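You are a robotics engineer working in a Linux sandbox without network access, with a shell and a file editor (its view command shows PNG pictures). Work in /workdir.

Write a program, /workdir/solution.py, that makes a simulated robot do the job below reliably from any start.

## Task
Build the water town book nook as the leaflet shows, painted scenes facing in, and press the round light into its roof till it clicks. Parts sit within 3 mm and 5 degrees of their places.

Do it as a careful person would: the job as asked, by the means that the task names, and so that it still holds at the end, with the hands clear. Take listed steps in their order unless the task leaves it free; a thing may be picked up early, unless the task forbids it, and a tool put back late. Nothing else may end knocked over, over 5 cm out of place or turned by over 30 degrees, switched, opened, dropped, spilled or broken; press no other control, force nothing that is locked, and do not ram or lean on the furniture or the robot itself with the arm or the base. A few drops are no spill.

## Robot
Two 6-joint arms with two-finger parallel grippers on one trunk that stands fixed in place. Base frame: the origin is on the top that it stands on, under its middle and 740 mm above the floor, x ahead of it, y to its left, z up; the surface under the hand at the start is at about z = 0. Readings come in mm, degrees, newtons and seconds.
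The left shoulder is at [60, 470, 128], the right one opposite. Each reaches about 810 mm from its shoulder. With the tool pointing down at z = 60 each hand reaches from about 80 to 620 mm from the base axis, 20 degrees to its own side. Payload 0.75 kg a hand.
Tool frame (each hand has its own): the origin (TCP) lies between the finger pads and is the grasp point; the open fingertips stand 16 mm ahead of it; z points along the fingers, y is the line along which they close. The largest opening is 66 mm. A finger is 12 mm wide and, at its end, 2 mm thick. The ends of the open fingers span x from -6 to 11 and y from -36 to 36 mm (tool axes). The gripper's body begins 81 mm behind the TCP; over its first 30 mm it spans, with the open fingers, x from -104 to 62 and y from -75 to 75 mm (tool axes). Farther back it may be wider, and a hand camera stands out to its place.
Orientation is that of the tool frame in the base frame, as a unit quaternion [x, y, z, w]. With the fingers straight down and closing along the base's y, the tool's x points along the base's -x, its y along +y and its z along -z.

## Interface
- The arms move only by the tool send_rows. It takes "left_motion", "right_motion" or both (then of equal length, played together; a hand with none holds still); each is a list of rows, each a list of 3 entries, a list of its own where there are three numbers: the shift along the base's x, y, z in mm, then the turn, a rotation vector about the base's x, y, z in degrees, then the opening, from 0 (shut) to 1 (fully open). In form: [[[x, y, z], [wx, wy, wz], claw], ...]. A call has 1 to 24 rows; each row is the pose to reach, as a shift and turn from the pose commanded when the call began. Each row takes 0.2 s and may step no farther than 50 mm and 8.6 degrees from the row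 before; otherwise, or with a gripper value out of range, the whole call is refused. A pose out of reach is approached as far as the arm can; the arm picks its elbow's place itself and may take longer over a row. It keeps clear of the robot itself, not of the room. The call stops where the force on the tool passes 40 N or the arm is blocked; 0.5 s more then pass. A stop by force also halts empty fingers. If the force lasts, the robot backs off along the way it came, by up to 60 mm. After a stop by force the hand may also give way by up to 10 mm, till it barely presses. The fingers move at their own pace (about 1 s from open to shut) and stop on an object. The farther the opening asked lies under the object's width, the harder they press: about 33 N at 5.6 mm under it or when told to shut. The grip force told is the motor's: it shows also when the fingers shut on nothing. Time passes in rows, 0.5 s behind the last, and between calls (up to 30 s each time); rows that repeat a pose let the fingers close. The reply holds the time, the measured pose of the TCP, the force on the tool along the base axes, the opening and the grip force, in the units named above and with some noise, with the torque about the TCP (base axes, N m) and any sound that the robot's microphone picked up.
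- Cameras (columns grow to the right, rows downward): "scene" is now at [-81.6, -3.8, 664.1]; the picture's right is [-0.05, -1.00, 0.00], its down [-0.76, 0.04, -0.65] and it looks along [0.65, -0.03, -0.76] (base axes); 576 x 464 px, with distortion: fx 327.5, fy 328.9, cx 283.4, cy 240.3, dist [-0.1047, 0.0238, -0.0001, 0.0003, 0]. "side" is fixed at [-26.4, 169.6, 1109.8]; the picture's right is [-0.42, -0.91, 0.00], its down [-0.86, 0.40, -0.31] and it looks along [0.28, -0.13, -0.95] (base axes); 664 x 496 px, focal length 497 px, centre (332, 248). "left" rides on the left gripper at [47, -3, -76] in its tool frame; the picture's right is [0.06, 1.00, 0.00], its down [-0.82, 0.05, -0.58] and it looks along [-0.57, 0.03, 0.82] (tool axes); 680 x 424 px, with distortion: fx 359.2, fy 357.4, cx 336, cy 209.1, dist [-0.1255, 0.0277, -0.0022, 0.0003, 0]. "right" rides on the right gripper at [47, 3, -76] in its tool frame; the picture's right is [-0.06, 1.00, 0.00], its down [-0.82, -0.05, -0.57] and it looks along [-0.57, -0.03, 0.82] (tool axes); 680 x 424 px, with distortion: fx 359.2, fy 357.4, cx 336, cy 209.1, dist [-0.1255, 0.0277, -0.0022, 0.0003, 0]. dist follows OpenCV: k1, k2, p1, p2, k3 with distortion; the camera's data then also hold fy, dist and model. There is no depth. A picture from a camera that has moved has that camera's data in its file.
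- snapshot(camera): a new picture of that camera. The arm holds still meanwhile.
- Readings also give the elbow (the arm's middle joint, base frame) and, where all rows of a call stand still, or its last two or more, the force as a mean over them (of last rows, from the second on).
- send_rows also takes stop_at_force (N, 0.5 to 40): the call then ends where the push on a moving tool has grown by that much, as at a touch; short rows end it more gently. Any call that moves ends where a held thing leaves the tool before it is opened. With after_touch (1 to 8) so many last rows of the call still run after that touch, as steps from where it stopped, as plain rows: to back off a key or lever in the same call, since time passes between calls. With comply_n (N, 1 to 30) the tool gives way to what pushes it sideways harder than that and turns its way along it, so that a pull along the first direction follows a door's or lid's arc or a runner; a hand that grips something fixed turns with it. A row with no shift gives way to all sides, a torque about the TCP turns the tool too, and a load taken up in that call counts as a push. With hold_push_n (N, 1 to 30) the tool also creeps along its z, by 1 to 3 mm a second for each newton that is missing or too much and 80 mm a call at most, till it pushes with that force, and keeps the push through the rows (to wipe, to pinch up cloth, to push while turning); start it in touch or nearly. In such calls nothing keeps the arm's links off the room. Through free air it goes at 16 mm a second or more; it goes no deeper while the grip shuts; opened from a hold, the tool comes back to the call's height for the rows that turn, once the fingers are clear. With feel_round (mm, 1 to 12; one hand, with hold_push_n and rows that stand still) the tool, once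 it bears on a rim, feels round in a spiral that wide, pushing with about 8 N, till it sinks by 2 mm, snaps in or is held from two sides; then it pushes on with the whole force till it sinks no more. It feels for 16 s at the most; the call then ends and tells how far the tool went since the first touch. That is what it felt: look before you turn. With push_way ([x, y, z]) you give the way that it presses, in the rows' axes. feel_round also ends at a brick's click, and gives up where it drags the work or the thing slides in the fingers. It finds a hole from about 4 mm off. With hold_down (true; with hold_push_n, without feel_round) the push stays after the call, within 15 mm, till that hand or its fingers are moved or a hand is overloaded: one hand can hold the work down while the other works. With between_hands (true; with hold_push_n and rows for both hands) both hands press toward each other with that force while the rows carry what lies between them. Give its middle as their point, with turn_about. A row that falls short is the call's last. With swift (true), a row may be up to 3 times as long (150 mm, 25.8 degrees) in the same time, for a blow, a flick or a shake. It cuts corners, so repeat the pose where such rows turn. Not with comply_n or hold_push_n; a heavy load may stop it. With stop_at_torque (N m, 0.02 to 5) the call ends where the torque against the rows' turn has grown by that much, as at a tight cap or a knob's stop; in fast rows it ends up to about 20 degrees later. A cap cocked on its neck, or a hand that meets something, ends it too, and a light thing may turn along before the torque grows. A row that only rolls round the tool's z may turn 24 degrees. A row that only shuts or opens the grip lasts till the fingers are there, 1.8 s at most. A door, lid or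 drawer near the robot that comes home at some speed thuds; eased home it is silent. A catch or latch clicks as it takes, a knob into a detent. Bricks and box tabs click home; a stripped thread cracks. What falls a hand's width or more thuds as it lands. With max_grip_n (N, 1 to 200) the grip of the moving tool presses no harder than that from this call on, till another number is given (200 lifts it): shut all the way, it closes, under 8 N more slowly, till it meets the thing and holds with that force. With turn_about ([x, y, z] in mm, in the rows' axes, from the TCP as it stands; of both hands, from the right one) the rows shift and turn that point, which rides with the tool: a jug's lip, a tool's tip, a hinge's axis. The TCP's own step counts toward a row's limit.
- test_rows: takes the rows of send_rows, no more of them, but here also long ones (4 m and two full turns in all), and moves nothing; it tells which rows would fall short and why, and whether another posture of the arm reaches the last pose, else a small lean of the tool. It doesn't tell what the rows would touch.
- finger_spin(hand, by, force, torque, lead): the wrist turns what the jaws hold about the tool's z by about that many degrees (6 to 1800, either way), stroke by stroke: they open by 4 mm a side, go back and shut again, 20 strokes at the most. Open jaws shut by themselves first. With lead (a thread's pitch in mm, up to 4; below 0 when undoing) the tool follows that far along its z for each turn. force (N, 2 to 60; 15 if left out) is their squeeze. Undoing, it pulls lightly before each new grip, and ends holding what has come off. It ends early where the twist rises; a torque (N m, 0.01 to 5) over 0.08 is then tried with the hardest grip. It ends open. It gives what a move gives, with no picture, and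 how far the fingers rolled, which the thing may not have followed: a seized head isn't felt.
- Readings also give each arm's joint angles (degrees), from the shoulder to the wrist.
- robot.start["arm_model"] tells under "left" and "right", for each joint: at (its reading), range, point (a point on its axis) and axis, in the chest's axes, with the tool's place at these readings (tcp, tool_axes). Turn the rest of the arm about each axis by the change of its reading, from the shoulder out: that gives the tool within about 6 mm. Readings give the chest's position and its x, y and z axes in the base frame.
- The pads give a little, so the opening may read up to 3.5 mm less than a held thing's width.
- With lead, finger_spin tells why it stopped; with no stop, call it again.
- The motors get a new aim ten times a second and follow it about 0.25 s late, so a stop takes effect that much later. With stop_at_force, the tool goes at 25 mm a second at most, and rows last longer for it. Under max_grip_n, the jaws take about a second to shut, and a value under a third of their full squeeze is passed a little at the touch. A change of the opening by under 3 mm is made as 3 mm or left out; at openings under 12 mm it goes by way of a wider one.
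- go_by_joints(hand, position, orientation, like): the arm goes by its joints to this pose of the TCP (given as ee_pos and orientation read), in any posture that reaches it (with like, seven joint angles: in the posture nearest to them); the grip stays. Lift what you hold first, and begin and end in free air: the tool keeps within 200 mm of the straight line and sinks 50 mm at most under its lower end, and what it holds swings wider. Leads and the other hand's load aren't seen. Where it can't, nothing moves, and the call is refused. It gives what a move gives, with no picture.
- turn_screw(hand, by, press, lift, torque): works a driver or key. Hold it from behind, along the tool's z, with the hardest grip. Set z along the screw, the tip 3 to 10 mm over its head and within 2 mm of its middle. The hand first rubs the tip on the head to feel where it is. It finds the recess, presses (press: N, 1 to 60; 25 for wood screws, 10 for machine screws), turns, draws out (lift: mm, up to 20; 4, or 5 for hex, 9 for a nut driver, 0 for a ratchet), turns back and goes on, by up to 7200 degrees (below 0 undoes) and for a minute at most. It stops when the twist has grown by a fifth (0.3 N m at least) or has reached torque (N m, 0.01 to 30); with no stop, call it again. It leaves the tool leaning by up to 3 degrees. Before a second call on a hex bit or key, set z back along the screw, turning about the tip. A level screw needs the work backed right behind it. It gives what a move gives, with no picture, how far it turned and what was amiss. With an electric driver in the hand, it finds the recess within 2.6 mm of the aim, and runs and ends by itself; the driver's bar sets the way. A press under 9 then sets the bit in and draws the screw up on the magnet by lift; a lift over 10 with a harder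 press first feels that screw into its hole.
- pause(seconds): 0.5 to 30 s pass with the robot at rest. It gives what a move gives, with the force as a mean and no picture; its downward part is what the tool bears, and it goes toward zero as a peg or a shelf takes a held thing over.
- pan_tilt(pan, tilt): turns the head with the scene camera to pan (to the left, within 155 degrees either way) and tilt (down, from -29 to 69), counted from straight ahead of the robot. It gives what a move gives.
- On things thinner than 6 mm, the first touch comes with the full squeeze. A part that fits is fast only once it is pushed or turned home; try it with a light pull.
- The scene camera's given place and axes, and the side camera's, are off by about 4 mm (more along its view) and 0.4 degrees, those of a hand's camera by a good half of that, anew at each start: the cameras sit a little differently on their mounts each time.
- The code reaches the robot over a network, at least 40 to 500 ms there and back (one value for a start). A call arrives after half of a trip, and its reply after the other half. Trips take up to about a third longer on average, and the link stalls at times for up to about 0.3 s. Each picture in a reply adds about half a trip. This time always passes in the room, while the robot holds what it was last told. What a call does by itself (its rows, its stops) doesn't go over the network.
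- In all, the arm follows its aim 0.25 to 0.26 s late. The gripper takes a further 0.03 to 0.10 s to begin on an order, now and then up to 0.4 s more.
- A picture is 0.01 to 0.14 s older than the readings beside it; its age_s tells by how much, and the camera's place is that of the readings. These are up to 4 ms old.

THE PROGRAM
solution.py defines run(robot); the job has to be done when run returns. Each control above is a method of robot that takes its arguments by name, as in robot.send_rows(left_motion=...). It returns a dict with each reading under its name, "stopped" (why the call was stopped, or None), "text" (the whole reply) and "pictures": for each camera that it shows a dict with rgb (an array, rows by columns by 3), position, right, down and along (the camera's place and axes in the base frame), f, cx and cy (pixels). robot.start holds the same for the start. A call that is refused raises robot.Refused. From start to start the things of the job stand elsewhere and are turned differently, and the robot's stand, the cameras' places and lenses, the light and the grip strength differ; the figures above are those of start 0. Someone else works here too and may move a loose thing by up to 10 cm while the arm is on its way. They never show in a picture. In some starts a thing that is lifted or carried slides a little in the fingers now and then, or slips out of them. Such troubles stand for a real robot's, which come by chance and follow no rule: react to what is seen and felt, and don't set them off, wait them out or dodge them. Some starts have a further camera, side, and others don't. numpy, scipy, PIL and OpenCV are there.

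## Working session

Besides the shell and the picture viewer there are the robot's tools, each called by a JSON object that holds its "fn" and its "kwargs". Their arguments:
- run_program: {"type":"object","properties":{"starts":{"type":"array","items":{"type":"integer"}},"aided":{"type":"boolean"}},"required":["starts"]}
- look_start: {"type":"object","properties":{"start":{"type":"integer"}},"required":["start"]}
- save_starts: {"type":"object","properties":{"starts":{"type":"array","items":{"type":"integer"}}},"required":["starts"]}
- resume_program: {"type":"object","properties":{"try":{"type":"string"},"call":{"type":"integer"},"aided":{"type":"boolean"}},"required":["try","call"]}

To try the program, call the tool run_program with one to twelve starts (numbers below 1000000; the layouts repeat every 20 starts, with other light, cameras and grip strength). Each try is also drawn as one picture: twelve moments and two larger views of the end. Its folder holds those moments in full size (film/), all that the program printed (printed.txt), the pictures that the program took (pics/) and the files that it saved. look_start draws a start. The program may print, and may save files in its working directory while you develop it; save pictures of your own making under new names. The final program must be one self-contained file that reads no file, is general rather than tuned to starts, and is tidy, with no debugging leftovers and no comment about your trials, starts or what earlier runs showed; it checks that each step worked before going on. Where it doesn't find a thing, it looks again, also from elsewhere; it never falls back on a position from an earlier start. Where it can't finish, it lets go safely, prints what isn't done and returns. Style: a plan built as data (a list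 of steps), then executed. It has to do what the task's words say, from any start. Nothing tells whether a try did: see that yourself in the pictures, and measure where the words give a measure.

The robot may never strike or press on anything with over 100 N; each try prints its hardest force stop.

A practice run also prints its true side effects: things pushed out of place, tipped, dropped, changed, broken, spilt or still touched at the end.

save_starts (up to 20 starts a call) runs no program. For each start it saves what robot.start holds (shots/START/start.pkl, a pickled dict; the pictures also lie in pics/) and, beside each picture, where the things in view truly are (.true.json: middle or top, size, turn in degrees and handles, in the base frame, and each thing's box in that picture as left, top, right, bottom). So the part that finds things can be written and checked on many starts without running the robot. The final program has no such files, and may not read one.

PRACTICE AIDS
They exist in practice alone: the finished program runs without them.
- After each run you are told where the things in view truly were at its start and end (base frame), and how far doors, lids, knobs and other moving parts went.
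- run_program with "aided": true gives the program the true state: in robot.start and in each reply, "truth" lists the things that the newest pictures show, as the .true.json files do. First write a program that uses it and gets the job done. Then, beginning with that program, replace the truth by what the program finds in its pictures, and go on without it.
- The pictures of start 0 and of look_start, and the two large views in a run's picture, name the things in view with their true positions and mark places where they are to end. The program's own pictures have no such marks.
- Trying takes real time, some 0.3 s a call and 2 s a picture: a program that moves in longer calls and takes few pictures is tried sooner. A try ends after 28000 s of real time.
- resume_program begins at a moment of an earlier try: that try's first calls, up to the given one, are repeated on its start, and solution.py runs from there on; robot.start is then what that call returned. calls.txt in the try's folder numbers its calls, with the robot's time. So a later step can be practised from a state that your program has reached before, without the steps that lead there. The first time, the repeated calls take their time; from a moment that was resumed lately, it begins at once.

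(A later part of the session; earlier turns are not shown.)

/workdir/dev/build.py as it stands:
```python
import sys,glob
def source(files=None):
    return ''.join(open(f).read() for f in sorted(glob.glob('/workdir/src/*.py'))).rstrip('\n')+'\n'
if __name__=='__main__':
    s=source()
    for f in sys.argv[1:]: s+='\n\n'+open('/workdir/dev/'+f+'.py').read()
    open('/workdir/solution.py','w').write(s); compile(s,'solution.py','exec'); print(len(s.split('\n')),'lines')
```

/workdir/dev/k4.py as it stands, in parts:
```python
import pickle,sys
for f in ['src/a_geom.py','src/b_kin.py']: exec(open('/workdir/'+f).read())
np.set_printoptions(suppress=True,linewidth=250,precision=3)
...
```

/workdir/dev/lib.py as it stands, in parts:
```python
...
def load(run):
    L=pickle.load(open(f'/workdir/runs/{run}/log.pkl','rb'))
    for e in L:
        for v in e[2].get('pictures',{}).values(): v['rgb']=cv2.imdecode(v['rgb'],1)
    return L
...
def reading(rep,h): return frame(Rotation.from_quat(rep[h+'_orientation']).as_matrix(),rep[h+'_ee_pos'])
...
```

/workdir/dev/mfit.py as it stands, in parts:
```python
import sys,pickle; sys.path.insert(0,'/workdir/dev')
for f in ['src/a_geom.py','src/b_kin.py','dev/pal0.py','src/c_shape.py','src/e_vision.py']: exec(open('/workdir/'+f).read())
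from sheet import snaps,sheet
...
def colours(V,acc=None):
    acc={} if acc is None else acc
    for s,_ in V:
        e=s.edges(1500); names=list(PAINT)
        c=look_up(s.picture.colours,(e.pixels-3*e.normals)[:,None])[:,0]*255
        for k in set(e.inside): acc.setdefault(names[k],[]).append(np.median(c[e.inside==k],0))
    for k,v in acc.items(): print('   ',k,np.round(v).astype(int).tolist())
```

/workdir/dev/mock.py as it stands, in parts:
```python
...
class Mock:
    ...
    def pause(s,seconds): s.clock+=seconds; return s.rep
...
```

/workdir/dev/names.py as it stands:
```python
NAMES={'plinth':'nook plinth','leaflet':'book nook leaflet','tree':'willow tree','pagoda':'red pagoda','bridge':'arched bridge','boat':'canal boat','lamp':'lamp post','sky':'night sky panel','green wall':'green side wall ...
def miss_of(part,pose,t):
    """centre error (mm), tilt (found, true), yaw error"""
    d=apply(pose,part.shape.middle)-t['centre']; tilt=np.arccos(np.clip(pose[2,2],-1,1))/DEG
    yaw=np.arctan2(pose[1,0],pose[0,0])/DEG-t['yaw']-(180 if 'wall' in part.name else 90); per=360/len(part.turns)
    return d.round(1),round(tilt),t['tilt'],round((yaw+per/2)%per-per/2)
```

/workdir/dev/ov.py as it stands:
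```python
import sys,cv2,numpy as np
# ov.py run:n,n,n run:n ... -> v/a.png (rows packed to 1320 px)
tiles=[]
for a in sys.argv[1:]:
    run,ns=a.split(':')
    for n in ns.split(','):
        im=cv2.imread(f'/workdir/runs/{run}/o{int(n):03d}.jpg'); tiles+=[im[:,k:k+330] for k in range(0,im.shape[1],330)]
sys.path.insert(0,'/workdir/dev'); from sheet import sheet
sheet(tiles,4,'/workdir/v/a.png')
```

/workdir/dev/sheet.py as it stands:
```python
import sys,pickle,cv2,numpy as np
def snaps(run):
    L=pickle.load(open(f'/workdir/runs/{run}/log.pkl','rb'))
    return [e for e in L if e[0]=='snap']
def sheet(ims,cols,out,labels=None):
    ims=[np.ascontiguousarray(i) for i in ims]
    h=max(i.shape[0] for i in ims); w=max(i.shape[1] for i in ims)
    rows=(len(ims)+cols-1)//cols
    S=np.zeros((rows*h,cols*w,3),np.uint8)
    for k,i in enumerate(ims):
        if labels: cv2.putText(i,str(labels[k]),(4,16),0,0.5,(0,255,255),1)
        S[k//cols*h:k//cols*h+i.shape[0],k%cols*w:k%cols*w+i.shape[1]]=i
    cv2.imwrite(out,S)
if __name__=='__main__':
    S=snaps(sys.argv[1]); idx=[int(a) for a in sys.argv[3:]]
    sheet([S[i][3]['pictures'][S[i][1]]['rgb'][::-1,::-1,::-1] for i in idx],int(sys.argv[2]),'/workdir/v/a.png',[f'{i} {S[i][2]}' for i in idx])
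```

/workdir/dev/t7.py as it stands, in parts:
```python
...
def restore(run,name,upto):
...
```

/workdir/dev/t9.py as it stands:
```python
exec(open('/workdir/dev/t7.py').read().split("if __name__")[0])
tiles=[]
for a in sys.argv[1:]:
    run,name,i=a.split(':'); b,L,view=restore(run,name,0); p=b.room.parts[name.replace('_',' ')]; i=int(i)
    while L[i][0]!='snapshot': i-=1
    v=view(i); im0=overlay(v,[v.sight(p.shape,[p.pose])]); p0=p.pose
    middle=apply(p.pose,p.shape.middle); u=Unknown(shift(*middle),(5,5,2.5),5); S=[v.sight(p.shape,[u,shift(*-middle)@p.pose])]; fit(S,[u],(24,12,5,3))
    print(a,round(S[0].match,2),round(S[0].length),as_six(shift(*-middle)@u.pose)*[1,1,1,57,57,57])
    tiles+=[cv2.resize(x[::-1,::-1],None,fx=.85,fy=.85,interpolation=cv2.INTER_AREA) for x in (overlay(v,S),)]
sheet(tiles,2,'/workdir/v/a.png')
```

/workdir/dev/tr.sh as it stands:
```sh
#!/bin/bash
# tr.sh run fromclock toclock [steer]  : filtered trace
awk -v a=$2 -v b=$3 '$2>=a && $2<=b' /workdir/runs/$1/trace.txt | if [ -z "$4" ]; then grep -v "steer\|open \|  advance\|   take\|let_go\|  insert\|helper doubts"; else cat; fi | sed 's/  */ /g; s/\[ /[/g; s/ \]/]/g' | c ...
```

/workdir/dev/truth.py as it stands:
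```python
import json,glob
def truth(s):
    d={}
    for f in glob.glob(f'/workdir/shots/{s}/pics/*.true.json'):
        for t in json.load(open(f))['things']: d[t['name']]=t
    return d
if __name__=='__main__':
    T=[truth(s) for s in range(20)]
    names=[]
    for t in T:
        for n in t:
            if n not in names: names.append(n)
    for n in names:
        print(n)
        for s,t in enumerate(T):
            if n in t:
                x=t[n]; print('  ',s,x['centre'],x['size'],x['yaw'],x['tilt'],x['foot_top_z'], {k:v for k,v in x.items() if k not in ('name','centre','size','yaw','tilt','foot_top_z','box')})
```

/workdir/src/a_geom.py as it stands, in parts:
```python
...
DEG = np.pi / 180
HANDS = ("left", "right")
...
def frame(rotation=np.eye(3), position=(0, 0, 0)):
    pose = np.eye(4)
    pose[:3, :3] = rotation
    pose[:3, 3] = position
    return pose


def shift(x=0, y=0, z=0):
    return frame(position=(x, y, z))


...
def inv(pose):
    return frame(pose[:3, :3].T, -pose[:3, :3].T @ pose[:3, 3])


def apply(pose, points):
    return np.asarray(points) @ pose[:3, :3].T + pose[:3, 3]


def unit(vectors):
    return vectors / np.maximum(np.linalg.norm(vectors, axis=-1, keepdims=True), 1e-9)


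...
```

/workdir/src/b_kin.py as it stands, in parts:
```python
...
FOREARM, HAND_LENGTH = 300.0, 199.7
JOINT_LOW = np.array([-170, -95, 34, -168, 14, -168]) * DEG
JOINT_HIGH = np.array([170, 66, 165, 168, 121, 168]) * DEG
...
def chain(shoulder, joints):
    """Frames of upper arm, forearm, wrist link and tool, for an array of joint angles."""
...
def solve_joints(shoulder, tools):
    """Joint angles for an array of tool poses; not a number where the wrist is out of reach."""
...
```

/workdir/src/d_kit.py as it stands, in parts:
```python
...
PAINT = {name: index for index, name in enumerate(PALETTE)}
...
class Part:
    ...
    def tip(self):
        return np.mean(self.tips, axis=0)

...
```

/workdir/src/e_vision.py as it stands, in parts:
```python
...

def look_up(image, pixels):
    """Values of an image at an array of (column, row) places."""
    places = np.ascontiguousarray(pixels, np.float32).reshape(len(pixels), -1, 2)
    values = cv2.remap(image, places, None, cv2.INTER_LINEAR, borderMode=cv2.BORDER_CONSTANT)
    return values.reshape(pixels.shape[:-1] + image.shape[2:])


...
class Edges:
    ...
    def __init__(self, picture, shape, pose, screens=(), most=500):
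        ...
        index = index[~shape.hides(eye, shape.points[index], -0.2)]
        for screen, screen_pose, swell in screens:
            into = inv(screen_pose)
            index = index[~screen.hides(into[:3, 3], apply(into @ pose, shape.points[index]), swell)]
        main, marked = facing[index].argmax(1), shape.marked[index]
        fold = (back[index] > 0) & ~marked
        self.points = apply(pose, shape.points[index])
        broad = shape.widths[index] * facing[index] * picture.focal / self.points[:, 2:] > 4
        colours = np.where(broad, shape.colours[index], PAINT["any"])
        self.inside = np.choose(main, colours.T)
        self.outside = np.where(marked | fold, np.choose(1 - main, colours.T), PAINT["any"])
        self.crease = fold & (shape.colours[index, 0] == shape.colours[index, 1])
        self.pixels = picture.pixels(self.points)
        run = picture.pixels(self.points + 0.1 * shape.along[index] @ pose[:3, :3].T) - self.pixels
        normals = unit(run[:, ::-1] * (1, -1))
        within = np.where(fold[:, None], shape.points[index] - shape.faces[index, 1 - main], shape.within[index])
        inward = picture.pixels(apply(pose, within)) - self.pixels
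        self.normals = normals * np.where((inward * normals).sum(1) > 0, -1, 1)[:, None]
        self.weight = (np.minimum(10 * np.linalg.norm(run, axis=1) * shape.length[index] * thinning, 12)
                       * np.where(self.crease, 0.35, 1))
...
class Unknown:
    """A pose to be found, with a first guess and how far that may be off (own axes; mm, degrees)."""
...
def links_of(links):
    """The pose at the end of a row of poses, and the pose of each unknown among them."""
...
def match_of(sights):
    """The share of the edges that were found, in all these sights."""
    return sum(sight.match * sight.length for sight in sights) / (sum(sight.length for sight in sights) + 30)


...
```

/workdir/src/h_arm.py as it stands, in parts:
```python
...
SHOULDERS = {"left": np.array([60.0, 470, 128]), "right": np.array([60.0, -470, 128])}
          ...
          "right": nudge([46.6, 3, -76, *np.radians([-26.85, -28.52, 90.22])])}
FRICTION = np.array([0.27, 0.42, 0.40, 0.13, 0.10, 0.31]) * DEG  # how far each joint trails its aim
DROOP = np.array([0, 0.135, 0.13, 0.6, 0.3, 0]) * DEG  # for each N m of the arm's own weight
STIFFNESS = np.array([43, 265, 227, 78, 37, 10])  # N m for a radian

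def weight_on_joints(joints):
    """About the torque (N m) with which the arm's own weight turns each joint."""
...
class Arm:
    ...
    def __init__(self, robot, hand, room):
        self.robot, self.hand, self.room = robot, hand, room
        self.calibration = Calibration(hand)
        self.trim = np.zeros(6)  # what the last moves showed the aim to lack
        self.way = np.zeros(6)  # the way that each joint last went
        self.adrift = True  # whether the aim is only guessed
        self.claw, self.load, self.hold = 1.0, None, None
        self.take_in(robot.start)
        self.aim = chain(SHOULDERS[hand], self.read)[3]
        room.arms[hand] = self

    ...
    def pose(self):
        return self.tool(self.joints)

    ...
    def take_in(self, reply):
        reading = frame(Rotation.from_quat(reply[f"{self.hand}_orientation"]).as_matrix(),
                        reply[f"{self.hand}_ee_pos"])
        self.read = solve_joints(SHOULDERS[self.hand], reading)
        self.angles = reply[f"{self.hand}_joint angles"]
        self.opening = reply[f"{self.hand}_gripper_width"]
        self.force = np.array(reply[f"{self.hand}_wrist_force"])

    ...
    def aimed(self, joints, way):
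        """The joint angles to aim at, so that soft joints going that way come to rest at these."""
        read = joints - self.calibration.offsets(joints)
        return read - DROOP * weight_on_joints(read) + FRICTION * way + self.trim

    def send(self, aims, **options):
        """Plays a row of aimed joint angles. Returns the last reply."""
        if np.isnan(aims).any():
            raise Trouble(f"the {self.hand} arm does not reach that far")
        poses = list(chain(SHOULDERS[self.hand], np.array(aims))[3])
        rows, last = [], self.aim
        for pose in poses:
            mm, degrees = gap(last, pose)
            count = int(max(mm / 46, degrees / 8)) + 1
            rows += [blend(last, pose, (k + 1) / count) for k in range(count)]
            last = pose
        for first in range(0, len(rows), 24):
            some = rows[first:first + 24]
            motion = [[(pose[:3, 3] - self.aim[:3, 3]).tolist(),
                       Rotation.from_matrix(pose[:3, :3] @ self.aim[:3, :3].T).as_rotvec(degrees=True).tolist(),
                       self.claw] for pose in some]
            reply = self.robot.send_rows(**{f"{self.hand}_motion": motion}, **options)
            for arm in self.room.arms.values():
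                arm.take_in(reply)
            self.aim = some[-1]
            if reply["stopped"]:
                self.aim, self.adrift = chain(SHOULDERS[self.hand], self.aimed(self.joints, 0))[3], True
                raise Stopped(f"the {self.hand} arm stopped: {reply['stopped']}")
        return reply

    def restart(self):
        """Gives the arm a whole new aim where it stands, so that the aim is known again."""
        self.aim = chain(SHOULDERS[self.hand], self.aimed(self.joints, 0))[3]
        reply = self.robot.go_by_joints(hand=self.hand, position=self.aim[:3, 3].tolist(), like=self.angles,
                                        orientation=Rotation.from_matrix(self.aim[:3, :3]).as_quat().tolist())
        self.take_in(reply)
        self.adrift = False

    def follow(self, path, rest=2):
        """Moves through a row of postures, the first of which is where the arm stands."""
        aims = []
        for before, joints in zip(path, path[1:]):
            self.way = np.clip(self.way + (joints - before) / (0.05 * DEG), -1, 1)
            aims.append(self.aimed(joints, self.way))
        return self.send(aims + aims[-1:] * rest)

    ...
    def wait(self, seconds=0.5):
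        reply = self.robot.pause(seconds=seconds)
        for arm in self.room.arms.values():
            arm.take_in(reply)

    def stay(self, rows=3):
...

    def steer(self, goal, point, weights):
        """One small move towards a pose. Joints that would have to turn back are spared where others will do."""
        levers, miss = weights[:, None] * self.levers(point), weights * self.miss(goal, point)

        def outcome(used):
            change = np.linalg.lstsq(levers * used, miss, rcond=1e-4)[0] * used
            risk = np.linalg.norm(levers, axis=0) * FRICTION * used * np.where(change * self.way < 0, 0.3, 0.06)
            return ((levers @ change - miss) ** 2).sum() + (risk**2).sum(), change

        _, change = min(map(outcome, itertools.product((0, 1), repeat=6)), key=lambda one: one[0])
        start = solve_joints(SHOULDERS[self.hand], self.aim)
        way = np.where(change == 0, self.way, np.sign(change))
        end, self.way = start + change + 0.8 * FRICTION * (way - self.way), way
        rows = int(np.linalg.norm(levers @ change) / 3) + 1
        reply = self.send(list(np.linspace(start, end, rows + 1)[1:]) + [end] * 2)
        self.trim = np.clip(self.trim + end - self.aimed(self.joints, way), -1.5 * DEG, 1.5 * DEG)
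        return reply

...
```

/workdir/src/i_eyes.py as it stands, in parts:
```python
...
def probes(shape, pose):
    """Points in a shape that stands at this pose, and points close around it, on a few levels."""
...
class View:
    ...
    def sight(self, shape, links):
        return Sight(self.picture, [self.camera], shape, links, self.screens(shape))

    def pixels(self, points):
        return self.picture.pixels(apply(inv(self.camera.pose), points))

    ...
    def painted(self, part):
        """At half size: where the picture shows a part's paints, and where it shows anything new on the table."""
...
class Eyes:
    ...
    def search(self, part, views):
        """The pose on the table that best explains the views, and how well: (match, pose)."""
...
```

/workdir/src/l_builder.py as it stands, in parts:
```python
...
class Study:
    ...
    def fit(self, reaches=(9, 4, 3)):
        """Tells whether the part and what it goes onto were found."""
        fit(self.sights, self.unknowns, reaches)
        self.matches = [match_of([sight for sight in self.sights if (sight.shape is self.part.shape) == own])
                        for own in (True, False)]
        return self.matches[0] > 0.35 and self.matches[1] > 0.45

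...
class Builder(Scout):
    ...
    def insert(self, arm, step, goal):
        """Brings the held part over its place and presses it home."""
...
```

```bash
cd /workdir && cat > dev/j7.py <<'E'
exec(open('/workdir/dev/lib.py').read())
for run in sys.argv[1:]:
  L=pickle.load(open(f'/workdir/runs/{run}/log.pkl','rb'))
  for h in HANDS:
    D=[]; last=None
    for i in range(1,len(L)-1):
        n,kw,rep,aims=L[i]
        if h+'_ee_pos' not in rep: continue
        q=solve_joints(SHOULDERS[h],reading(rep,h))
        if last is not None and h+'_motion' in kw and not rep.get('stopped') and L[i+1][3]:
            aim=solve_joints(SHOULDERS[h],L[i+1][3][h]); rows=kw[h+'_motion']; A=aims[h]
            P=[frame(Rotation.from_rotvec(w,degrees=True).as_matrix()@A[:3,:3],A[:3,3]+d) for d,w,c in rows]
            Q=solve_joints(SHOULDERS[h],np.array([A]+P)); 
            if len(rows)>1 and np.abs(Q[-1]-Q[-2]).max()<1e-6 and rep[h+'_wrist_force'][2]<7:
                # direction over the last stretch
                far=[Q[-1]-x for x in Q[::-1]]; way=np.zeros(6)
                for j in range(6):
                    f=next((x[j] for x in far if abs(x[j])>1.5*DEG),0); 
                    mono=all(x[j]*f>-.1*DEG*abs(f) for x in far[:next((k for k,x in enumerate(far) if abs(x[j])>1.5*DEG),0)+1])
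                    way[j]=np.sign(f)*mono
                D.append(((aim-q)/DEG,way,weight_on_joints(q)))
        last=q
    E,W,G=map(np.array,zip(*D)); out=[]
    for j in range(6):
        k=W[:,j]!=0; X=np.c_[np.ones(k.sum()),G[k,j],W[k,j],W[k,j]*np.abs(G[k,j])][:,[0,1,2,3] if j in(1,2) else [0,2] if j in(0,5) else [0,1,2]]
        if k.sum()<8: out.append('-'); continue
        w=np.ones(k.sum())
        for _ in range(5):
            c=np.linalg.lstsq(X*w[:,None],E[k,j]*w,rcond=None)[0]; r=E[k,j]-X@c; w=1/np.sqrt(1+(r/.25)**2)
        out.append('%s %.2f'%(' '.join('%.2f'%x for x in c),1.48*np.median(abs(r))))
    print(run[4:],h[0],len(D),' | '.join(out))
  print('   w2',np.percentile(G[:,1],[5,50,95]),'w3',np.percentile(G[:,2],[5,50,95]))
E
export OMP_NUM_THREADS=1; python dev/j7.py 009_start1 009_start3 009_start4 009_start19 008_start3 008_start19
```

```text
start1 l 150 0.00 0.35 0.09 | -0.19 -0.12 0.17 0.07 0.14 | -0.49 -0.04 0.24 0.08 0.28 | -0.04 -0.51 0.14 0.15 | 0.05 -0.34 0.15 0.24 | 0.04 0.36 0.27
start1 r 49 -0.28 0.25 0.24 | 0.19 -0.14 0.34 0.02 0.22 | -0.92 0.13 0.53 -0.03 0.24 | 0.13 -0.70 0.02 0.20 | -0.20 -0.43 0.12 0.27 | -0.45 0.25 0.47
   w2 [1.99 3.44 7.62] w3 [3.49 3.94 4.23]
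start3 l 156 0.05 0.19 0.13 | -0.10 -0.13 0.04 0.08 0.18 | -0.00 -0.14 0.42 -0.00 0.22 | -0.04 -0.59 0.06 0.13 | -0.04 -0.32 0.09 0.17 | 0.03 0.31 0.24
start3 r 161 0.04 0.25 0.16 | -0.29 -0.09 0.06 0.08 0.16 | -0.35 -0.04 0.90 -0.10 0.23 | 0.03 -0.73 0.05 0.21 | -0.10 -0.17 0.11 0.18 | 0.05 0.35 0.22
   w2 [2.06 7.07 8.9 ] w3 [3.5  3.96 4.31]
start4 l 216 -0.03 0.25 0.12 | -0.14 -0.12 0.19 0.05 0.13 | -0.02 -0.13 0.10 0.06 0.17 | -0.09 -0.26 0.18 0.18 | -0.01 -0.41 0.08 0.16 | 0.01 0.29 0.21
start4 r 217 0.03 0.17 0.12 | -0.02 -0.13 0.13 0.07 0.14 | -0.21 -0.12 0.38 0.04 0.23 | -0.01 -0.60 0.14 0.19 | 0.01 -0.35 0.17 0.20 | 0.08 0.31 0.20
   w2 [2.03 8.35 9.19] w3 [3.27 4.11 4.37]
start19 l 251 0.01 0.24 0.16 | -0.05 -0.13 0.23 0.05 0.19 | -0.71 0.03 0.50 -0.04 0.27 | -0.02 -0.53 0.08 0.26 | 0.08 -0.41 0.08 0.26 | -0.12 0.29 0.23
start19 r 265 -0.03 0.24 0.16 | 0.12 -0.19 0.18 0.06 0.18 | 0.63 -0.29 0.52 -0.02 0.30 | 0.06 -0.70 0.07 0.15 | -0.01 -0.11 0.11 0.21 | -0.07 0.32 0.19
   w2 [2.13 7.41 8.32] w3 [3.47 4.   4.14]
start3 l 85 -0.01 0.19 0.11 | -0.62 0.01 0.05 0.05 0.30 | 0.62 -0.32 -1.11 0.40 0.20 | -0.04 -0.61 0.13 0.15 | 0.04 0.03 0.08 0.24 | -0.05 0.27 0.21
start3 r 16 -0.04 0.37 0.08 | 0.52 -0.43 -0.27 0.33 0.14 | 0.21 -0.19 -1.16 0.41 0.12 | 0.14 -0.53 0.23 0.11 | -0.10 -0.20 0.06 0.09 | -0.06 0.22 0.14
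   w2 [2.03 3.23 8.72] w3 [3.53 3.96 4.18]
start19 l 23 0.01 0.28 0.10 | 0.03 -0.17 0.10 0.09 0.09 | 0.89 -0.36 0.37 -0.00 0.16 | -0.10 -0.55 0.02 0.20 | -0.02 -0.37 0.01 0.18 | 0.02 0.41 0.17
start19 r 18 0.06 0.19 0.14 | -0.10 -0.12 0.04 0.08 0.13 | -0.34 -0.04 0.82 -0.09 0.18 | 0.01 -0.68 0.02 0.16 | -0.01 -0.56 0.09 0.16 | 0.08 0.39 0.19
   w2 [1.66 3.38 8.13] w3 [3.54 4.01 4.28]
```

```bash
cd /workdir
cat > dev/j8.py <<'E'
src=open('/workdir/dev/j7.py').read().replace("D.append(((aim-q)/DEG,way,weight_on_joints(q)))","D.append(((aim-q)/DEG,way,weight_on_joints(q),q,len(rows)))").split("    E,W,G=")[0]
exec(src+'''    E,W,G,Qs,N=map(np.array,zip(*D))
    R=E+G*[0,.138,.16,.6,.33,0]-W*(np.array([.24,.15,.22,.1,.1,.31])+np.abs(G)*[0,.065,.065,0,0,0])
    k=(W[:,[1,2,4]]!=0).all(1)
    if k.sum()<12: continue
    r=R[k]*(W[k]!=0); r-=np.median(r,0); q=Qs[k]
    T0=chain(np.zeros(3),q)[3]; r2=r*[0,1,1,0,1,0]; T1=chain(np.zeros(3),q+r2*DEG)[3]; d=np.linalg.inv(T0)@T1
    sd=lambda x:1.48*np.median(abs(x),0)
    rad=unit(T0[:,:2,3]); dp=(T1-T0)[:,:3,3]; tip=((T1-T0)@[0,0,150,1])[:,:3]
    print(run[4:],h[0],k.sum(),'sd',sd(r),'c23 %.2f c35 %.2f'%(np.corrcoef(r.T)[1,2],np.corrcoef(r.T)[2,4]),'tcp rad %.2f z %.2f pitch %.2f tip rad %.2f'%(sd((dp[:,:2]*rad).sum(1)),sd(dp[:,2]),sd(r2.sum(1)),sd((tip[:,:2]*rad).sum(1))))
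''')
E
export OMP_NUM_THREADS=1; python dev/j8.py 009_start1 009_start3 009_start4 009_start19; cat dev/e3.py
```

```text
start1 l 56 sd [0.13 0.2  0.24 0.12 0.23 0.24] c23 -0.14 c35 -0.80 tcp rad 0.75 z 1.19 pitch 0.18 tip rad 0.92
start1 r 38 sd [0.26 0.23 0.27 0.2  0.25 0.37] c23 -0.48 c35 -0.64 tcp rad 1.04 z 1.24 pitch 0.24 tip rad 1.09
start3 l 59 sd [0.09 0.18 0.2  0.08 0.2  0.19] c23 -0.11 c35 -0.46 tcp rad 0.90 z 1.09 pitch 0.21 tip rad 1.05
start3 r 38 sd [0.04 0.18 0.2  0.09 0.18 0.18] c23 -0.74 c35 -0.78 tcp rad 0.53 z 1.20 pitch 0.14 tip rad 0.98
start4 l 54 sd [0.07 0.13 0.2  0.   0.13 0.08] c23 -0.03 c35 -0.75 tcp rad 0.55 z 0.91 pitch 0.15 tip rad 0.75
start4 r 58 sd [0.08 0.18 0.17 0.06 0.19 0.07] c23 0.07 c35 -0.62 tcp rad 0.62 z 0.97 pitch 0.19 tip rad 0.85
start19 l 84 sd [0.1  0.19 0.32 0.11 0.26 0.18] c23 -0.16 c35 -0.61 tcp rad 0.84 z 1.31 pitch 0.24 tip rad 1.23
start19 r 56 sd [0.06 0.24 0.24 0.02 0.15 0.05] c23 -0.80 c35 -0.85 tcp rad 0.80 z 1.05 pitch 0.24 tip rad 0.81
@recorded
def run(robot):
    b = Builder(robot); robot.note = b.room.arms
    for a in b.arms: a.restart()
    b.arms[1].follow(np.array([b.arms[1].joints, b.arms[1].joints])); b.room.parts = {}
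    b.park(b.arms[1]); a = b.arms[0]; out = []
    def put(tag, aims):
        a.send(aims); out.append((tag, aims[-1], a.read.copy(), robot.clock, np.array(a.angles)))
    for tool in (shift(330, 30, 260) @ turn('z', -50) @ turn('y', -25) @ DOWN, shift(330, 250, 230) @ turn('z', 40) @ DOWN):
        q = a.solve(tool); a.take_route(np.array([a.joints, q])); c = a.aimed(q, 0)
        for s in np.r_[np.arange(1, 2.6, .25), np.arange(2.5, -2.6, -.25), np.arange(-2.5, 2.6, .25)]: put('sweep', [c + s * FRICTION] * 3)
        for k in range(8): a.wait(1.5); out.append(('creep', c + 2.5 * FRICTION, a.read.copy(), robot.clock, np.array(a.angles)))
        for hold, amps in ((2, (2, 1.7, 1.45, 1.25, 1.05, .85, .7, .55)), (1, 2.6 * .92 ** np.arange(20)), (3, (1.8, 1.5, 1.25, 1, .8, .6))):
            for k in range(10):
                d = c + RNG.uniform(-1, 1, 6) * FRICTION * 1.5
                put('dither%d' % hold, [d + s * (-1) ** i * FRICTION for i, s in enumerate(amps) for _ in range(hold)] + [d] * 2)
            a.wait(5); out.append(('after%d' % hold, d, a.read.copy(), robot.clock, np.array(a.angles)))
    pickle.dump(out, open('out.pkl', 'wb'))
```

```bash
cd /workdir && cat dev/truth.py && python - <<'E'
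import sys; sys.path.insert(0,'/workdir/dev')
from truth import truth
for k in range(20):
    T=truth(k)
    print(k,' | '.join('%s %s y%d t%d'%(n.split()[-1],[int(x) for x in T[n]['centre']],T[n]['yaw'],T[n]['tilt']) if n in T else n+' ?' for n in ('nook plinth','round light','canal boat','willow tree')), [n for n,t in T.items() if t['tilt']>10 and n not in('willow tree','canal boat','book nook leaflet')])
print(T['round light'])
E
cat dev/g3.py dev/t2.py
```

```text
import json,glob
def truth(s):
    d={}
    for f in glob.glob(f'/workdir/shots/{s}/pics/*.true.json'):
        for t in json.load(open(f))['things']: d[t['name']]=t
    return d
if __name__=='__main__':
    T=[truth(s) for s in range(20)]
    names=[]
    for t in T:
        for n in t:
            if n not in names: names.append(n)
    for n in names:
        print(n)
        for s,t in enumerate(T):
            if n in t:
                x=t[n]; print('  ',s,x['centre'],x['size'],x['yaw'],x['tilt'],x['foot_top_z'], {k:v for k,v in x.items() if k not in ('name','centre','size','yaw','tilt','foot_top_z','box')})
0 plinth [320, -35, 20] y-90 t0 | light [355, 397, 19] y-25 t21 | boat [171, 178, 19] y-112 t0 | tree [468, -12, 27] y126 t91 ['round light']
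1 plinth [320, -35, 20] y-90 t0 | light [319, 294, 22] y174 t0 | boat [200, 322, 19] y-156 t0 | tree [613, 444, 18] y24 t91 []
2 plinth [320, -35, 20] y-90 t0 | light [429, 271, 22] y-111 t0 | boat [144, -139, 19] y-116 t0 | tree [440, -68, 27] y-10 t91 []
3 plinth [320, -35, 20] y-90 t0 | light [394, 183, 22] y-70 t0 | boat [164, 79, 19] y176 t0 | tree [368, 255, 27] y36 t91 []
4 plinth [320, 65, 20] y-90 t0 | light [412, 396, 22] y170 t0 | boat [264, 303, 28] y-109 t0 | tree [605, 204, 18] y175 t91 []
5 plinth [320, -35, 20] y-90 t0 | light [359, 205, 22] y172 t0 | boat [102, 96, 19] y99 t0 | tree [360, 282, 27] y46 t91 []
6 plinth [320, -35, 20] y-90 t0 | light [506, 340, 22] y5 t0 | boat [202, 211, 19] y-117 t0 | tree [365, 300, 27] y28 t91 []
7 plinth [320, -35, 20] y-90 t0 | light [293, 174, 22] y108 t0 | boat [85, 80, 19] y-68 t0 | tree [390, 216, 27] y95 t91 []
8 plinth [320, 15, 20] y-90 t0 | light [321, 285, 22] y-36 t0 | boat [203, 345, 19] y-180 t0 | tree [398, 266, 27] y-167 t91 []
9 plinth [320, -85, 20] y-90 t0 | light [412, 90, 22] y-99 t0 | boat [241, 145, 28] y61 t0 | tree [623, 199, 18] y-177 t91 []
10 plinth [320, -35, 20] y-90 t0 | light [423, 252, 22] y140 t0 | boat [157, 79, 19] y-25 t0 | tree [333, 213, 27] y146 t91 []
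11 plinth [320, -35, 20] y-90 t0 | light [424, 278, 22] y81 t0 | boat [233, 264, 28] y135 t0 | tree [481, 344, 27] y-130 t91 []
12 plinth [320, -35, 20] y-90 t0 | light [467, 371, 22] y20 t0 | boat [148, -97, 19] y103 t0 | tree [359, 136, 28] y36 t92 []
13 plinth [320, -35, 20] y-90 t0 | light [304, 297, 22] y82 t0 | boat [236, 317, 28] y117 t0 | tree [365, 212, 27] y94 t91 []
14 plinth [320, -35, 20] y-90 t0 | light [414, 67, 22] y16 t0 | boat [115, -58, 19] y-106 t0 | tree [462, -11, 27] y-42 t91 []
15 plinth [320, -35, 20] y-90 t0 | light [324, 271, 22] y-108 t0 | boat [183, 198, 19] y48 t0 | tree [409, 205, 27] y57 t91 []
16 plinth [320, 65, 20] y-90 t0 | light [388, 221, 22] y158 t0 | boat [189, 251, 9] y-21 t90 | tree [355, 313, 27] y95 t91 []
17 plinth [320, -35, 20] y-90 t0 | light [326, 293, 22] y40 t0 | boat [241, 223, 28] y97 t0 | tree [424, 81, 27] y-160 t91 []
18 plinth [320, -35, 20] y-90 t0 | light [370, 269, 22] y105 t0 | boat [256, 401, 10] y-69 t101 | tree [334, 125, 27] y-124 t91 []
19 plinth [320, -35, 20] y-90 t0 | light [477, 393, 20] y-151 t27 | boat [227, 206, 28] y-141 t0 | tree [399, 162, 27] y-78 t91 ['round light']
{'name': 'round light', 'centre': [477.0, 393.0, 20.0], 'size': [40.0, 40.0, 26.0], 'yaw': -151.0, 'tilt': 27, 'foot_top_z': [-4.0, 45.0], 'box': [443, 202, 451, 222]}
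exec(open('/workdir/dev/g1.py').read().split("if __name__")[0])
cases=[(k,'tree',0) for k in range(20)]+[(16,'boat',0),(16,'boat',180),(18,'boat',0),(18,'boat',180)]
for k,n,ex in cases[int(sys.argv[1])::2]:
    s=world(k,ex); t=time.time()
    for m in ORDER[:ORDER.index(n)]: s.room.parts[m].pose=s.plinth.pose@s.room.parts[m].place
    p=s.room.parts[n]; goals=[s.plinth.pose@p.place@turn('z',a) for a in p.turns]
    C=best_move(s.room,p,goals,s.arms); d=best_move(s.room,p,goals,s.arms,free_spots(s.room,p))
    print(k,n,round(C.cost,1) if C else None,(round(float(d.cost),1),d.arm.hand,bool(d.final),d.target[:3,3].round(),d.target[:3,2]) if d else None,round(time.time()-t,1))
exec(open('/workdir/dev/lib.py').read())
ims=[]; labels=[]
for run in sys.argv[1:]:
    s,V,T=survey_views(run); print('\n'+run,end='')
    for n in ('roof','sky','green wall','red wall','gate','leaflet','tree','pagoda','bridge','beam','light','lamp','boat'):
        t=time.time(); p=s.room.parts[n]; m,pose=s.eyes.search(p,V)
        if pose is None: print(n,'none'); continue
        m2,pose,S=s.eyes.measure(p,pose,V,(3,3,2),(3,3,5),(5,3))
        d=miss_of(p,to_truth(s,T)@pose,T[NAMES[n]]); bad=np.abs(d[0]).max()>3 or abs(d[1]-d[2])>5 or (abs(d[3])>5 and n not in('tree','light'))
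        if not bad: print('  ',n[:6],round(m,2),end='')
        else: print('\n BAD',n,round(m,2),round(m2,2),*miss_of(p,to_truth(s,T)@pose,T[NAMES[n]]),round(time.time()-t,1),len(S))
        if m>.52: p.pose=pose
        if S: ims.append(closeup([max(S,key=lambda x:x.length)],250)); labels.append(n)
sheet(ims,7,'/workdir/v/a.png',labels)
```

```bash
cd /workdir && cp -r src src_009 && python - <<'E'
import re
def sub(f,a,b,n=1):
    s=open('src/'+f).read(); assert s.count(a)>=1,(f,a); 
    if n==1: assert s.count(a)==1,(f,a,s.count(a))
    open('src/'+f,'w').write(s.replace(a,b))
sub('h_arm.py','''FRICTION = np.array([0.27, 0.42, 0.40, 0.13, 0.10, 0.31]) * DEG  # how far each joint trails its aim
DROOP = np.array([0, 0.135, 0.13, 0.6, 0.3, 0]) * DEG  # for each N m of the arm's own weight
''','''FRICTION = np.array([0.24, 0.15, 0.22, 0.1, 0.1, 0.31]) * DEG  # how far each joint trails its aim
DRAG = np.array([0, 0.065, 0.065, 0, 0, 0]) * DEG  # and how much farther for each N m of the arm's own weight
DROOP = np.array([0, 0.14, 0.16, 0.6, 0.33, 0]) * DEG  # how far it gives under each N m of that weight
SCATTER = np.array([0.07, 0.12, 0.12, 0, 0, 0.15]) * DEG  # how much less sure its angle is when it has moved
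''')
sub('h_arm.py','''        self.way = np.zeros(6)  # the way that each joint last went
''','')
sub('h_arm.py','''        return read - DROOP * weight_on_joints(read) + FRICTION * way + self.trim
''','''        weight = weight_on_joints(read)
        return read - DROOP * weight + (FRICTION + DRAG * np.abs(weight)) * way + self.trim
''')
sub('h_arm.py','''            for arm in self.room.arms.values():
                arm.take_in(reply)
            self.aim = some[-1]''','''            self.room.take_in(reply)
            self.aim = some[-1]''')
sub('h_arm.py','''        self.take_in(reply)
        self.adrift = False''','''        self.room.take_in(reply)
        self.adrift = False''')
sub('h_arm.py','''        aims = []
        for before, joints in zip(path, path[1:]):
            self.way = np.clip(self.way + (joints - before) / (0.05 * DEG), -1, 1)
            aims.append(self.aimed(joints, self.way))
''','''        aims, way = [], np.zeros(6)
        for before, joints in zip(path, path[1:]):
            way = np.clip(way + (joints - before) / (0.05 * DEG), -1, 1)
            aims.append(self.aimed(joints, way))
''')
sub('h_arm.py','''        reply = self.robot.pause(seconds=seconds)
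        for arm in self.room.arms.values():
            arm.take_in(reply)
''','''        self.room.take_in(self.robot.pause(seconds=seconds))
''')
s=open('src/h_arm.py').read(); i=s.index('    def steer(self')
s=s[:i]+'''    def ease(self, aim, rows):
        """Shifts the aim little by little."""
        self.send(list(np.linspace(solve_joints(SHOULDERS[self.hand], self.aim), aim, rows + 1)[1:]) + [aim] * 2)

    def steer(self, goal, point, weights, free=True):
        """One small move towards a pose, with no more joints than it takes. In free air it corrects the trim."""
        levers, miss = weights[:, None] * self.levers(point), weights * self.miss(goal, point)

        def outcome(used):
            change = np.linalg.lstsq(levers * used, miss, rcond=1e-4)[0] * used
            return ((levers @ change - miss) ** 2).sum() + ((levers * SCATTER * used) ** 2).sum(), change

        _, change = min(map(outcome, itertools.product((0, 1), repeat=6)), key=lambda one: one[0])
        joints = self.joints + change
        self.ease(self.aimed(joints, np.sign(change)), int(np.linalg.norm(levers @ change) / 3) + 1)
        if free:
            self.trim += np.clip(0.35 * (joints - self.joints) * (change != 0), -0.2 * DEG, 0.2 * DEG)

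    def settle(self, goal, point, weights, within, tries=4, free=True):
        """Steers till the tool stands at a pose. The point (in the tool's frame) is the one that matters."""
        for _ in range(tries):
            if np.linalg.norm(weights * self.miss(goal, apply(self.pose, point))) < within:
                break
            self.steer(goal, apply(self.pose, point), weights, free)

    def bear(self, point, newtons):
        """Presses straight down through a point, with no push to the side."""
        torques = -newtons * self.levers(point)[2] / 1000
        self.ease(self.aimed(self.joints, np.where(np.abs(torques) > 0.5, np.sign(torques), 0)) + torques / STIFFNESS, 4)
'''
open('src/h_arm.py','w').write(s)
sub('b_kin.py','[-170, -95, 34, -168, 14, -168]','[-170, -95, 22, -168, 14, -168]')
E
grep -n "return self.follow\|return self.send\|return self.stay\|return reply\|return arm.take_route" src/*.py; python - <<'E'
import pickle,collections
c=collections.Counter()
import glob
for f in glob.glob('/workdir/runs/009*/log.pkl'):
    for e in pickle.load(open(f,'rb')):
        if e[2].get('heard') or e[2].get('stopped'): print(f[14:27],e[0],e[2].get('clock'),e[2].get('heard'),e[2].get('stopped'))
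E
```

```text
src/h_arm.py:197:        return reply
src/h_arm.py:213:        return self.send(aims + aims[-1:] * rest)
src/h_arm.py:247:        return self.follow(path, rest)
src/h_arm.py:253:        return self.send([solve_joints(SHOULDERS[self.hand], self.aim)] * rows)
src/h_arm.py:257:        return self.stay()
src/j_skills.py:57:                return arm.take_route(corners)
009_start1/lo send_rows 386.0 None stopped in row 6 (left hand): the held thing left the tool; the commanded pose is now the measured one
009_start19/l send_rows 1572.1 snap None
```

```bash
cd /workdir && cat > dev/t10.py <<'E'
# locate positives / negatives on logged take views
exec(open('/workdir/dev/t7.py').read().split("if __name__")[0])
import re
def filled(part,pose,v):
    pts=probes(part.sign or part.shape,pose)[0][None]; a,b=look_up(v.painted(part),v.pixels(pts)/2)[0].sum(0); return a/(b+1)
res={}
for run in sys.argv[1:]:
    cur=None; cases=[]
    for l in open(f'/workdir/runs/{run}/trace.txt'):
        m=re.search(r'move (.*) (left|right) cost',l)
        if m: cur=m.group(1)
        elif cur and 'locate' in l:
            if cur not in [c[0] for c in cases]: cases.append((cur,int(l.split()[0])))
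            cur=None
    L=load(run); load_=load; load=lambda r:L
    for name,i in cases:
        b,L,view=restore(run,name.replace(' ','_'),0); p=b.room.parts[name]
        while i>=len(L) or L[i][0]!='snapshot': i-=1
        v=view(i); p0=p.pose; out=[]
        if p0 is None: continue
        for k in range(7):
            a=k*2.4; pose=p0 if k==0 else shift(*np.array([np.cos(a),np.sin(a)])*(20+8*k),0)@p0
            middle=apply(pose,p.shape.middle); u=Unknown(shift(*middle),(5,5,2.5),5); S=[v.sight(p.shape,[u,shift(*-middle)@pose])]; fit(S,[u],(24,12,5,3))
            P=links_of(S[0].links)[0]
            if k==0: P0=P
            elif np.linalg.norm(apply(P,p.shape.middle)-apply(P0,p.shape.middle))<8: continue
            out.append((match_of(S),filled(p,P,v)))
        res.setdefault(name,[]).append('%.2f/%.2f (%.2f/%.2f)'%(*out[0],*max(out[1:])))
    load=load_
for n,r in res.items(): print('%-10s'%n,'  '.join(r))
E
export OMP_NUM_THREADS=1; time python dev/t10.py 009_start1 009_start3 009_start4 009_start19
```

```text
tree       0.73/0.98 (0.10/0.21)  0.62/0.99 (0.23/0.66)  0.76/0.99 (0.13/0.33)  0.33/0.97 (0.12/0.09)
sky        0.36/0.04 (0.61/0.01)  0.41/0.25 (0.66/0.02)  0.60/0.03 (0.55/0.03)  0.88/0.02 (0.78/0.02)
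green wall 0.88/0.01 (0.36/0.01)  0.89/0.01 (0.33/0.01)  0.38/0.04 (0.28/0.17)  0.89/0.01 (0.32/0.03)
red wall   0.43/0.27 (0.11/0.00)  0.46/0.35 (0.38/0.33)  0.39/0.75 (0.24/0.08)  0.43/0.29 (0.39/0.36)
gate       0.85/0.16 (0.70/0.11)  0.86/0.03 (0.46/0.04)  0.83/0.03 (0.68/0.04)
pagoda     0.78/0.90 (0.25/0.64)  0.71/0.93 (0.35/0.00)  0.82/0.79 (0.31/0.01)
bridge     0.87/0.96 (0.38/0.29)  0.92/0.96 (0.23/0.35)  0.93/0.96 (0.44/0.30)
boat       0.65/0.97 (0.13/0.05)  0.66/0.97 (0.15/0.16)  0.68/0.92 (0.06/0.06)
lamp       0.74/0.83 (0.06/0.22)  0.68/0.93 (0.10/0.40)  0.76/0.91 (0.04/0.00)
beam       0.65/0.87 (0.51/0.72)  0.68/0.86 (0.59/0.85)
roof       0.95/0.87 (0.29/0.85)  0.78/0.92 (0.40/0.95)
light      0.94/0.98 (0.07/0.24)
real	0m18.034s
user	0m17.789s
sys	0m0.346s
```

```bash
cd /workdir && python - <<'E'
def sub(f,a,b):
    s=open('src/'+f).read(); assert s.count(a)==1,(f,a,s.count(a)); open('src/'+f,'w').write(s.replace(a,b))
sub('e_vision.py','''        colours = np.where(broad, shape.colours[index], PAINT["any"])''','''        colours = np.where(broad & (facing[index] > GRAZING), shape.colours[index], PAINT["any"])''')
sub('e_vision.py','''        self.crease = fold & (shape.colours[index, 0] == shape.colours[index, 1])''','''        alike = shape.colours[index, 0] == shape.colours[index, 1]
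        self.crease = fold & (alike | (back[index] < GRAZING)) | (front[index] < GRAZING)''')
sub('e_vision.py','''def look_up(image, pixels):''','''GRAZING = 0.12  # a face that is seen at a flatter slope than this hardly shows


def look_up(image, pixels):''')
E
export OMP_NUM_THREADS=1; python dev/t10.py 009_start1 009_start3 009_start4 009_start19; grep -n "locate" runs/009_start{1,3,4,19}/trace.txt | grep TROUBLE | cut -c1-120 | head -20
```

```text
tree       0.59/0.98 (0.11/0.19)  0.54/0.99 (0.16/0.67)  0.79/0.99 (0.11/0.34)  0.35/0.88 (0.13/0.08)
sky        0.83/0.04 (0.49/0.02)  0.86/0.25 (0.55/0.25)  0.84/0.03 (0.76/0.03)  0.88/0.02 (0.73/0.02)
green wall 0.88/0.01 (0.77/0.01)  0.89/0.01 (0.74/0.03)  0.76/0.01 (0.49/0.16)  0.89/0.01 (0.22/0.11)
red wall   0.89/0.25 (0.11/0.06)  0.86/0.36 (0.75/0.32)  0.88/0.74 (0.47/0.04)  0.88/0.34 (0.75/0.34)
gate       0.88/0.11 (0.70/0.04)  0.84/0.03 (0.57/0.04)  0.83/0.03 (0.62/0.04)
pagoda     0.78/0.90 (0.25/0.64)  0.71/0.93 (0.44/0.01)  0.90/0.79 (0.32/0.01)
bridge     0.87/0.96 (0.30/0.10)  0.92/0.96 (0.20/0.08)  0.93/0.96 (0.26/0.05)
boat       0.61/0.97 (0.14/0.05)  0.61/0.97 (0.15/0.16)  0.64/0.92 (0.05/0.07)
lamp       0.74/0.83 (0.06/0.22)  0.68/0.93 (0.06/0.40)  0.76/0.91 (0.04/0.00)
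beam       0.57/0.87 (0.46/0.71)  0.59/0.85 (0.48/0.85)
roof       0.96/0.87 (0.30/0.86)  0.78/0.92 (0.42/0.92)
light      0.92/0.98 (0.06/0.35)
runs/009_start1/trace.txt:146: 208  599.5 TROUBLE in locate the sky is not where it was
runs/009_start1/trace.txt:153: 218  626.7 TROUBLE in locate the sky is not where it was
runs/009_start1/trace.txt:160: 228  653.1 TROUBLE in locate the sky is not where it was
runs/009_start1/trace.txt:167: 239  682.0 TROUBLE in locate the sky is not where it was
runs/009_start1/trace.txt:222: 302  779.9 TROUBLE in locate the red wall is not where it was
runs/009_start1/trace.txt:229: 314  808.7 TROUBLE in locate the red wall is not where it was
runs/009_start1/trace.txt:236: 324  833.5 TROUBLE in locate the red wall is not where it was
runs/009_start1/trace.txt:243: 335  857.1 TROUBLE in locate the red wall is not where it was
runs/009_start3/trace.txt:30:  95  300.8 TROUBLE in locate the tree is not where it was
runs/009_start3/trace.txt:41: 113  356.5 TROUBLE in locate the tree is not where it was
runs/009_start3/trace.txt:52: 129  412.6 TROUBLE in locate the tree is not where it was
runs/009_start3/trace.txt:199: 322  793.9 TROUBLE in locate the sky is not where it was
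runs/009_start3/trace.txt:206: 333  826.5 TROUBLE in locate the sky is not where it was
runs/009_start3/trace.txt:286: 438 1027.8 TROUBLE in locate the red wall is not where it was
runs/009_start3/trace.txt:293: 449 1057.5 TROUBLE in locate the red wall is not where it was
runs/009_start4/trace.txt:212: 349  720.0 TROUBLE in locate the green wall is not where it was
runs/009_start4/trace.txt:219: 359  744.8 TROUBLE in locate the green wall is not where it was
runs/009_start4/trace.txt:226: 370  774.2 TROUBLE in locate the green wall is not where it was
runs/009_start4/trace.txt:266: 426  881.4 TROUBLE in locate the red wall is not where it was
runs/009_start4/trace.txt:273: 436  908.4 TROUBLE in locate the red wall is not where it was
```

```bash
cd /workdir && python - <<'E'
def sub(f,a,b):
    s=open('src/'+f).read(); assert s.count(a)==1,(f,a,s.count(a)); open('src/'+f,'w').write(s.replace(a,b))
sub('e_vision.py','''        colours = np.where(broad & (facing[index] > GRAZING), shape.colours[index], PAINT["any"])''','''        grazed = shape.sharp[index, None] & (facing[index] > 0) & (facing[index] < GRAZING)
        colours = np.where(broad & ~grazed, shape.colours[index], PAINT["any"])''')
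sub('e_vision.py','''        alike = shape.colours[index, 0] == shape.colours[index, 1]
        self.crease = fold & (alike | (back[index] < GRAZING)) | (front[index] < GRAZING)''','''        self.crease = fold & (shape.colours[index, 0] == shape.colours[index, 1]) | grazed.any(1)''')
E
export OMP_NUM_THREADS=1; python dev/t10.py 009_start1 009_start3 009_start4 009_start19; python dev/t9.py 009_start19:tree:66 009_start3:tree:95; head -30 runs/009_start1/trace.txt | grep "study\|roll" | cut -c1-200
```

```text
tree       0.71/0.98 (0.10/0.21)  0.63/0.99 (0.23/0.66)  0.76/0.99 (0.13/0.34)  0.32/0.89 (0.12/0.08)
sky        0.83/0.04 (0.49/0.02)  0.86/0.25 (0.55/0.25)  0.84/0.03 (0.76/0.03)  0.88/0.02 (0.73/0.02)
green wall 0.88/0.01 (0.77/0.01)  0.89/0.01 (0.74/0.03)  0.76/0.01 (0.49/0.16)  0.89/0.01 (0.22/0.11)
red wall   0.89/0.27 (0.11/0.06)  0.86/0.36 (0.75/0.32)  0.88/0.74 (0.47/0.04)  0.87/0.34 (0.75/0.34)
gate       0.88/0.11 (0.70/0.04)  0.84/0.03 (0.57/0.04)  0.83/0.03 (0.62/0.04)
pagoda     0.78/0.90 (0.25/0.64)  0.71/0.93 (0.45/0.00)  0.89/0.79 (0.33/0.01)
bridge     0.87/0.96 (0.30/0.10)  0.92/0.96 (0.20/0.08)  0.93/0.96 (0.26/0.05)
boat       0.62/0.97 (0.14/0.05)  0.62/0.97 (0.15/0.16)  0.64/0.92 (0.05/0.07)
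lamp       0.74/0.83 (0.06/0.22)  0.68/0.93 (0.06/0.40)  0.76/0.91 (0.04/0.00)
beam       0.56/0.87 (0.52/0.72)  0.58/0.85 (0.50/0.83)
roof       0.95/0.87 (0.29/0.86)  0.78/0.92 (0.45/0.95)
light      0.94/0.98 (0.07/0.24)
009_start19:tree:66 0.34 412 [-0.06 -0.78  0.23  0.15 -1.05 -0.62]
009_start3:tree:95 0.02 355 [ 0.05  1.13  0.49  2.04  1.37 -1.19]
  63  189.3   read_roll
  69  213.9   roll o3 20.4
  92  274.2   read_roll
  99  299.6   roll o8 -1.0
```

View /workdir/v/a.png

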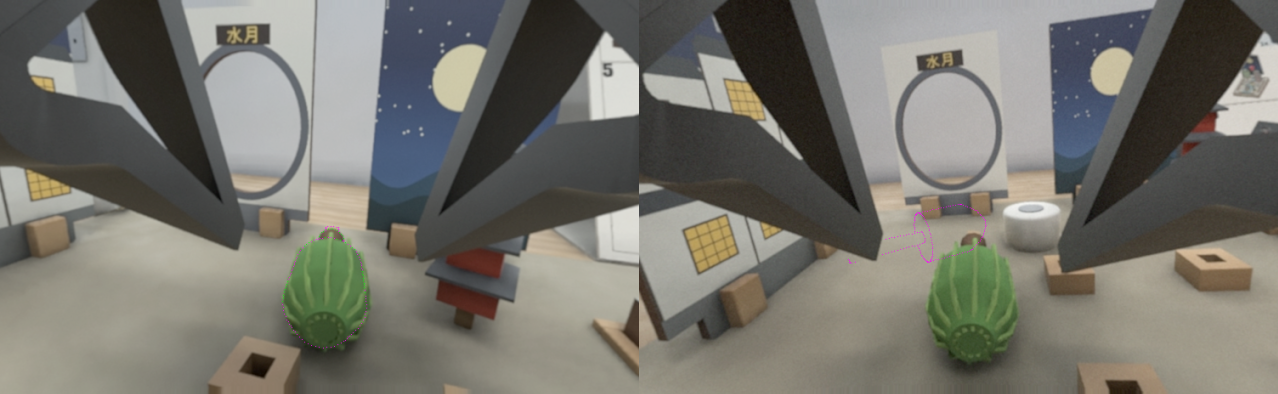

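```bash
cd /workdir && dev/tr.sh 009_start1 180 520 | cut -c1-150 | head -50
```

```text
 63 189.3 found 21 views; missing []
 63 189.3 read_roll
 69 213.9 locate o1 None 0.55 [-2.6 -0.2 -0.5] [0.4 1.9 4.7]
 69 213.9 locate o2 None 0.48 [0.7 0.2 1.3] [0.2 -0.4 1.]
 69 213.9 roll o3 20.4
 71 223.3 move tree left cost 6.1 lean 100 [374. 201. 27.]
 74 236.6 locate o4 None 0.74 [0.1 -0.1 -0.6] [-0.6 1. -7.]
 77 239.6 locate o5 None 0.64 [-0.5 0.4 0.4] [0.2 -0.4 5.3]
 85 252.8 lay_down
 92 274.2 read_roll
 99 299.6 locate o6 None 0.64 [5.7 -1.8 -1.] [-3. -2.5 -4.2]
 99 299.6 locate o7 None 0.62 [-5. 3.7 -1.4] [1.9 2.9 -0.9]
 99 299.6 roll o8 -1.0
 101 307.5 move tree left cost 4.2 lean 50 final
 104 318.1 locate o9 None 0.67 [-5.8 1. 3.2] [1.7 3.6 -0.3]
 107 321.1 locate o10 None 0.62 [0.4 -0.2 0.4] [-0.1 -0.3 -4.3]
 120 350.1 study o11 [0.33 0.8] tip off [2.9 1.3 26.7] [0.3 -2.6 1.9] slip [2.1 0.3 1.9] [-0.7 -2.5 0.5] ERR [-3.3 1. 0.6] -4 cam [1.2, 1.5]
 120 350.1 TROUBLE in insert the cameras do not make out the held tree
 120 350.1 recover
 126 357.3 study o12 [0.39 0.77] tip off [6.3 -0. 26.7] [-0.2 -3.8 -3.6] slip [0.1 0.7 1.7] [-0.4 -4. 0.4] ERR [-0.8 0.2 1.6] -10 cam [1.8, 2.0]
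 126 357.3 roll o13 11.2
 136 368.3 study o14 [0.41 0.8] tip off [-1.8 2. 14.] [-1.5 -1.1 -5.7] slip [1.5 -0.6 -1.2] [0.3 -1.6 0.5] ERR [-1.7 0.3 0.] -4 cam [1.2, 2.0]
 136 368.3 roll o15 -0.8
 145 381.9 bear 8 moved [1.6 -0.2 -0.5] [-0.8 0.8 1.4] [0.3 -0.1 -0.2] F [4.3 -5.4 18.2] w 34.1 
 146 383.9 bear 16 moved [-0.6 1.9 -4.] [3.3 2.2 2.3] [-0.1 0.3 -0.6] F [5.2 -6.3 23.6] w 34.1 
 146 386.0 REPLY send_rows {'stopped': 'stopped in row 6 (left hand): the held thing left the tool; the commanded pose is now the measured one', 'stop
 147 386.0 TROUBLE in bear the left arm stopped: stopped in row 6 (left hand): the held thing left the tool; the commanded pose is now the measured on
 147 386.0 recover
 150 390.7 find_again
```

```bash
cd /workdir && python dev/ov.py 009_start1:11,12,13,14,15,3,8
```

```text
(no output)
```

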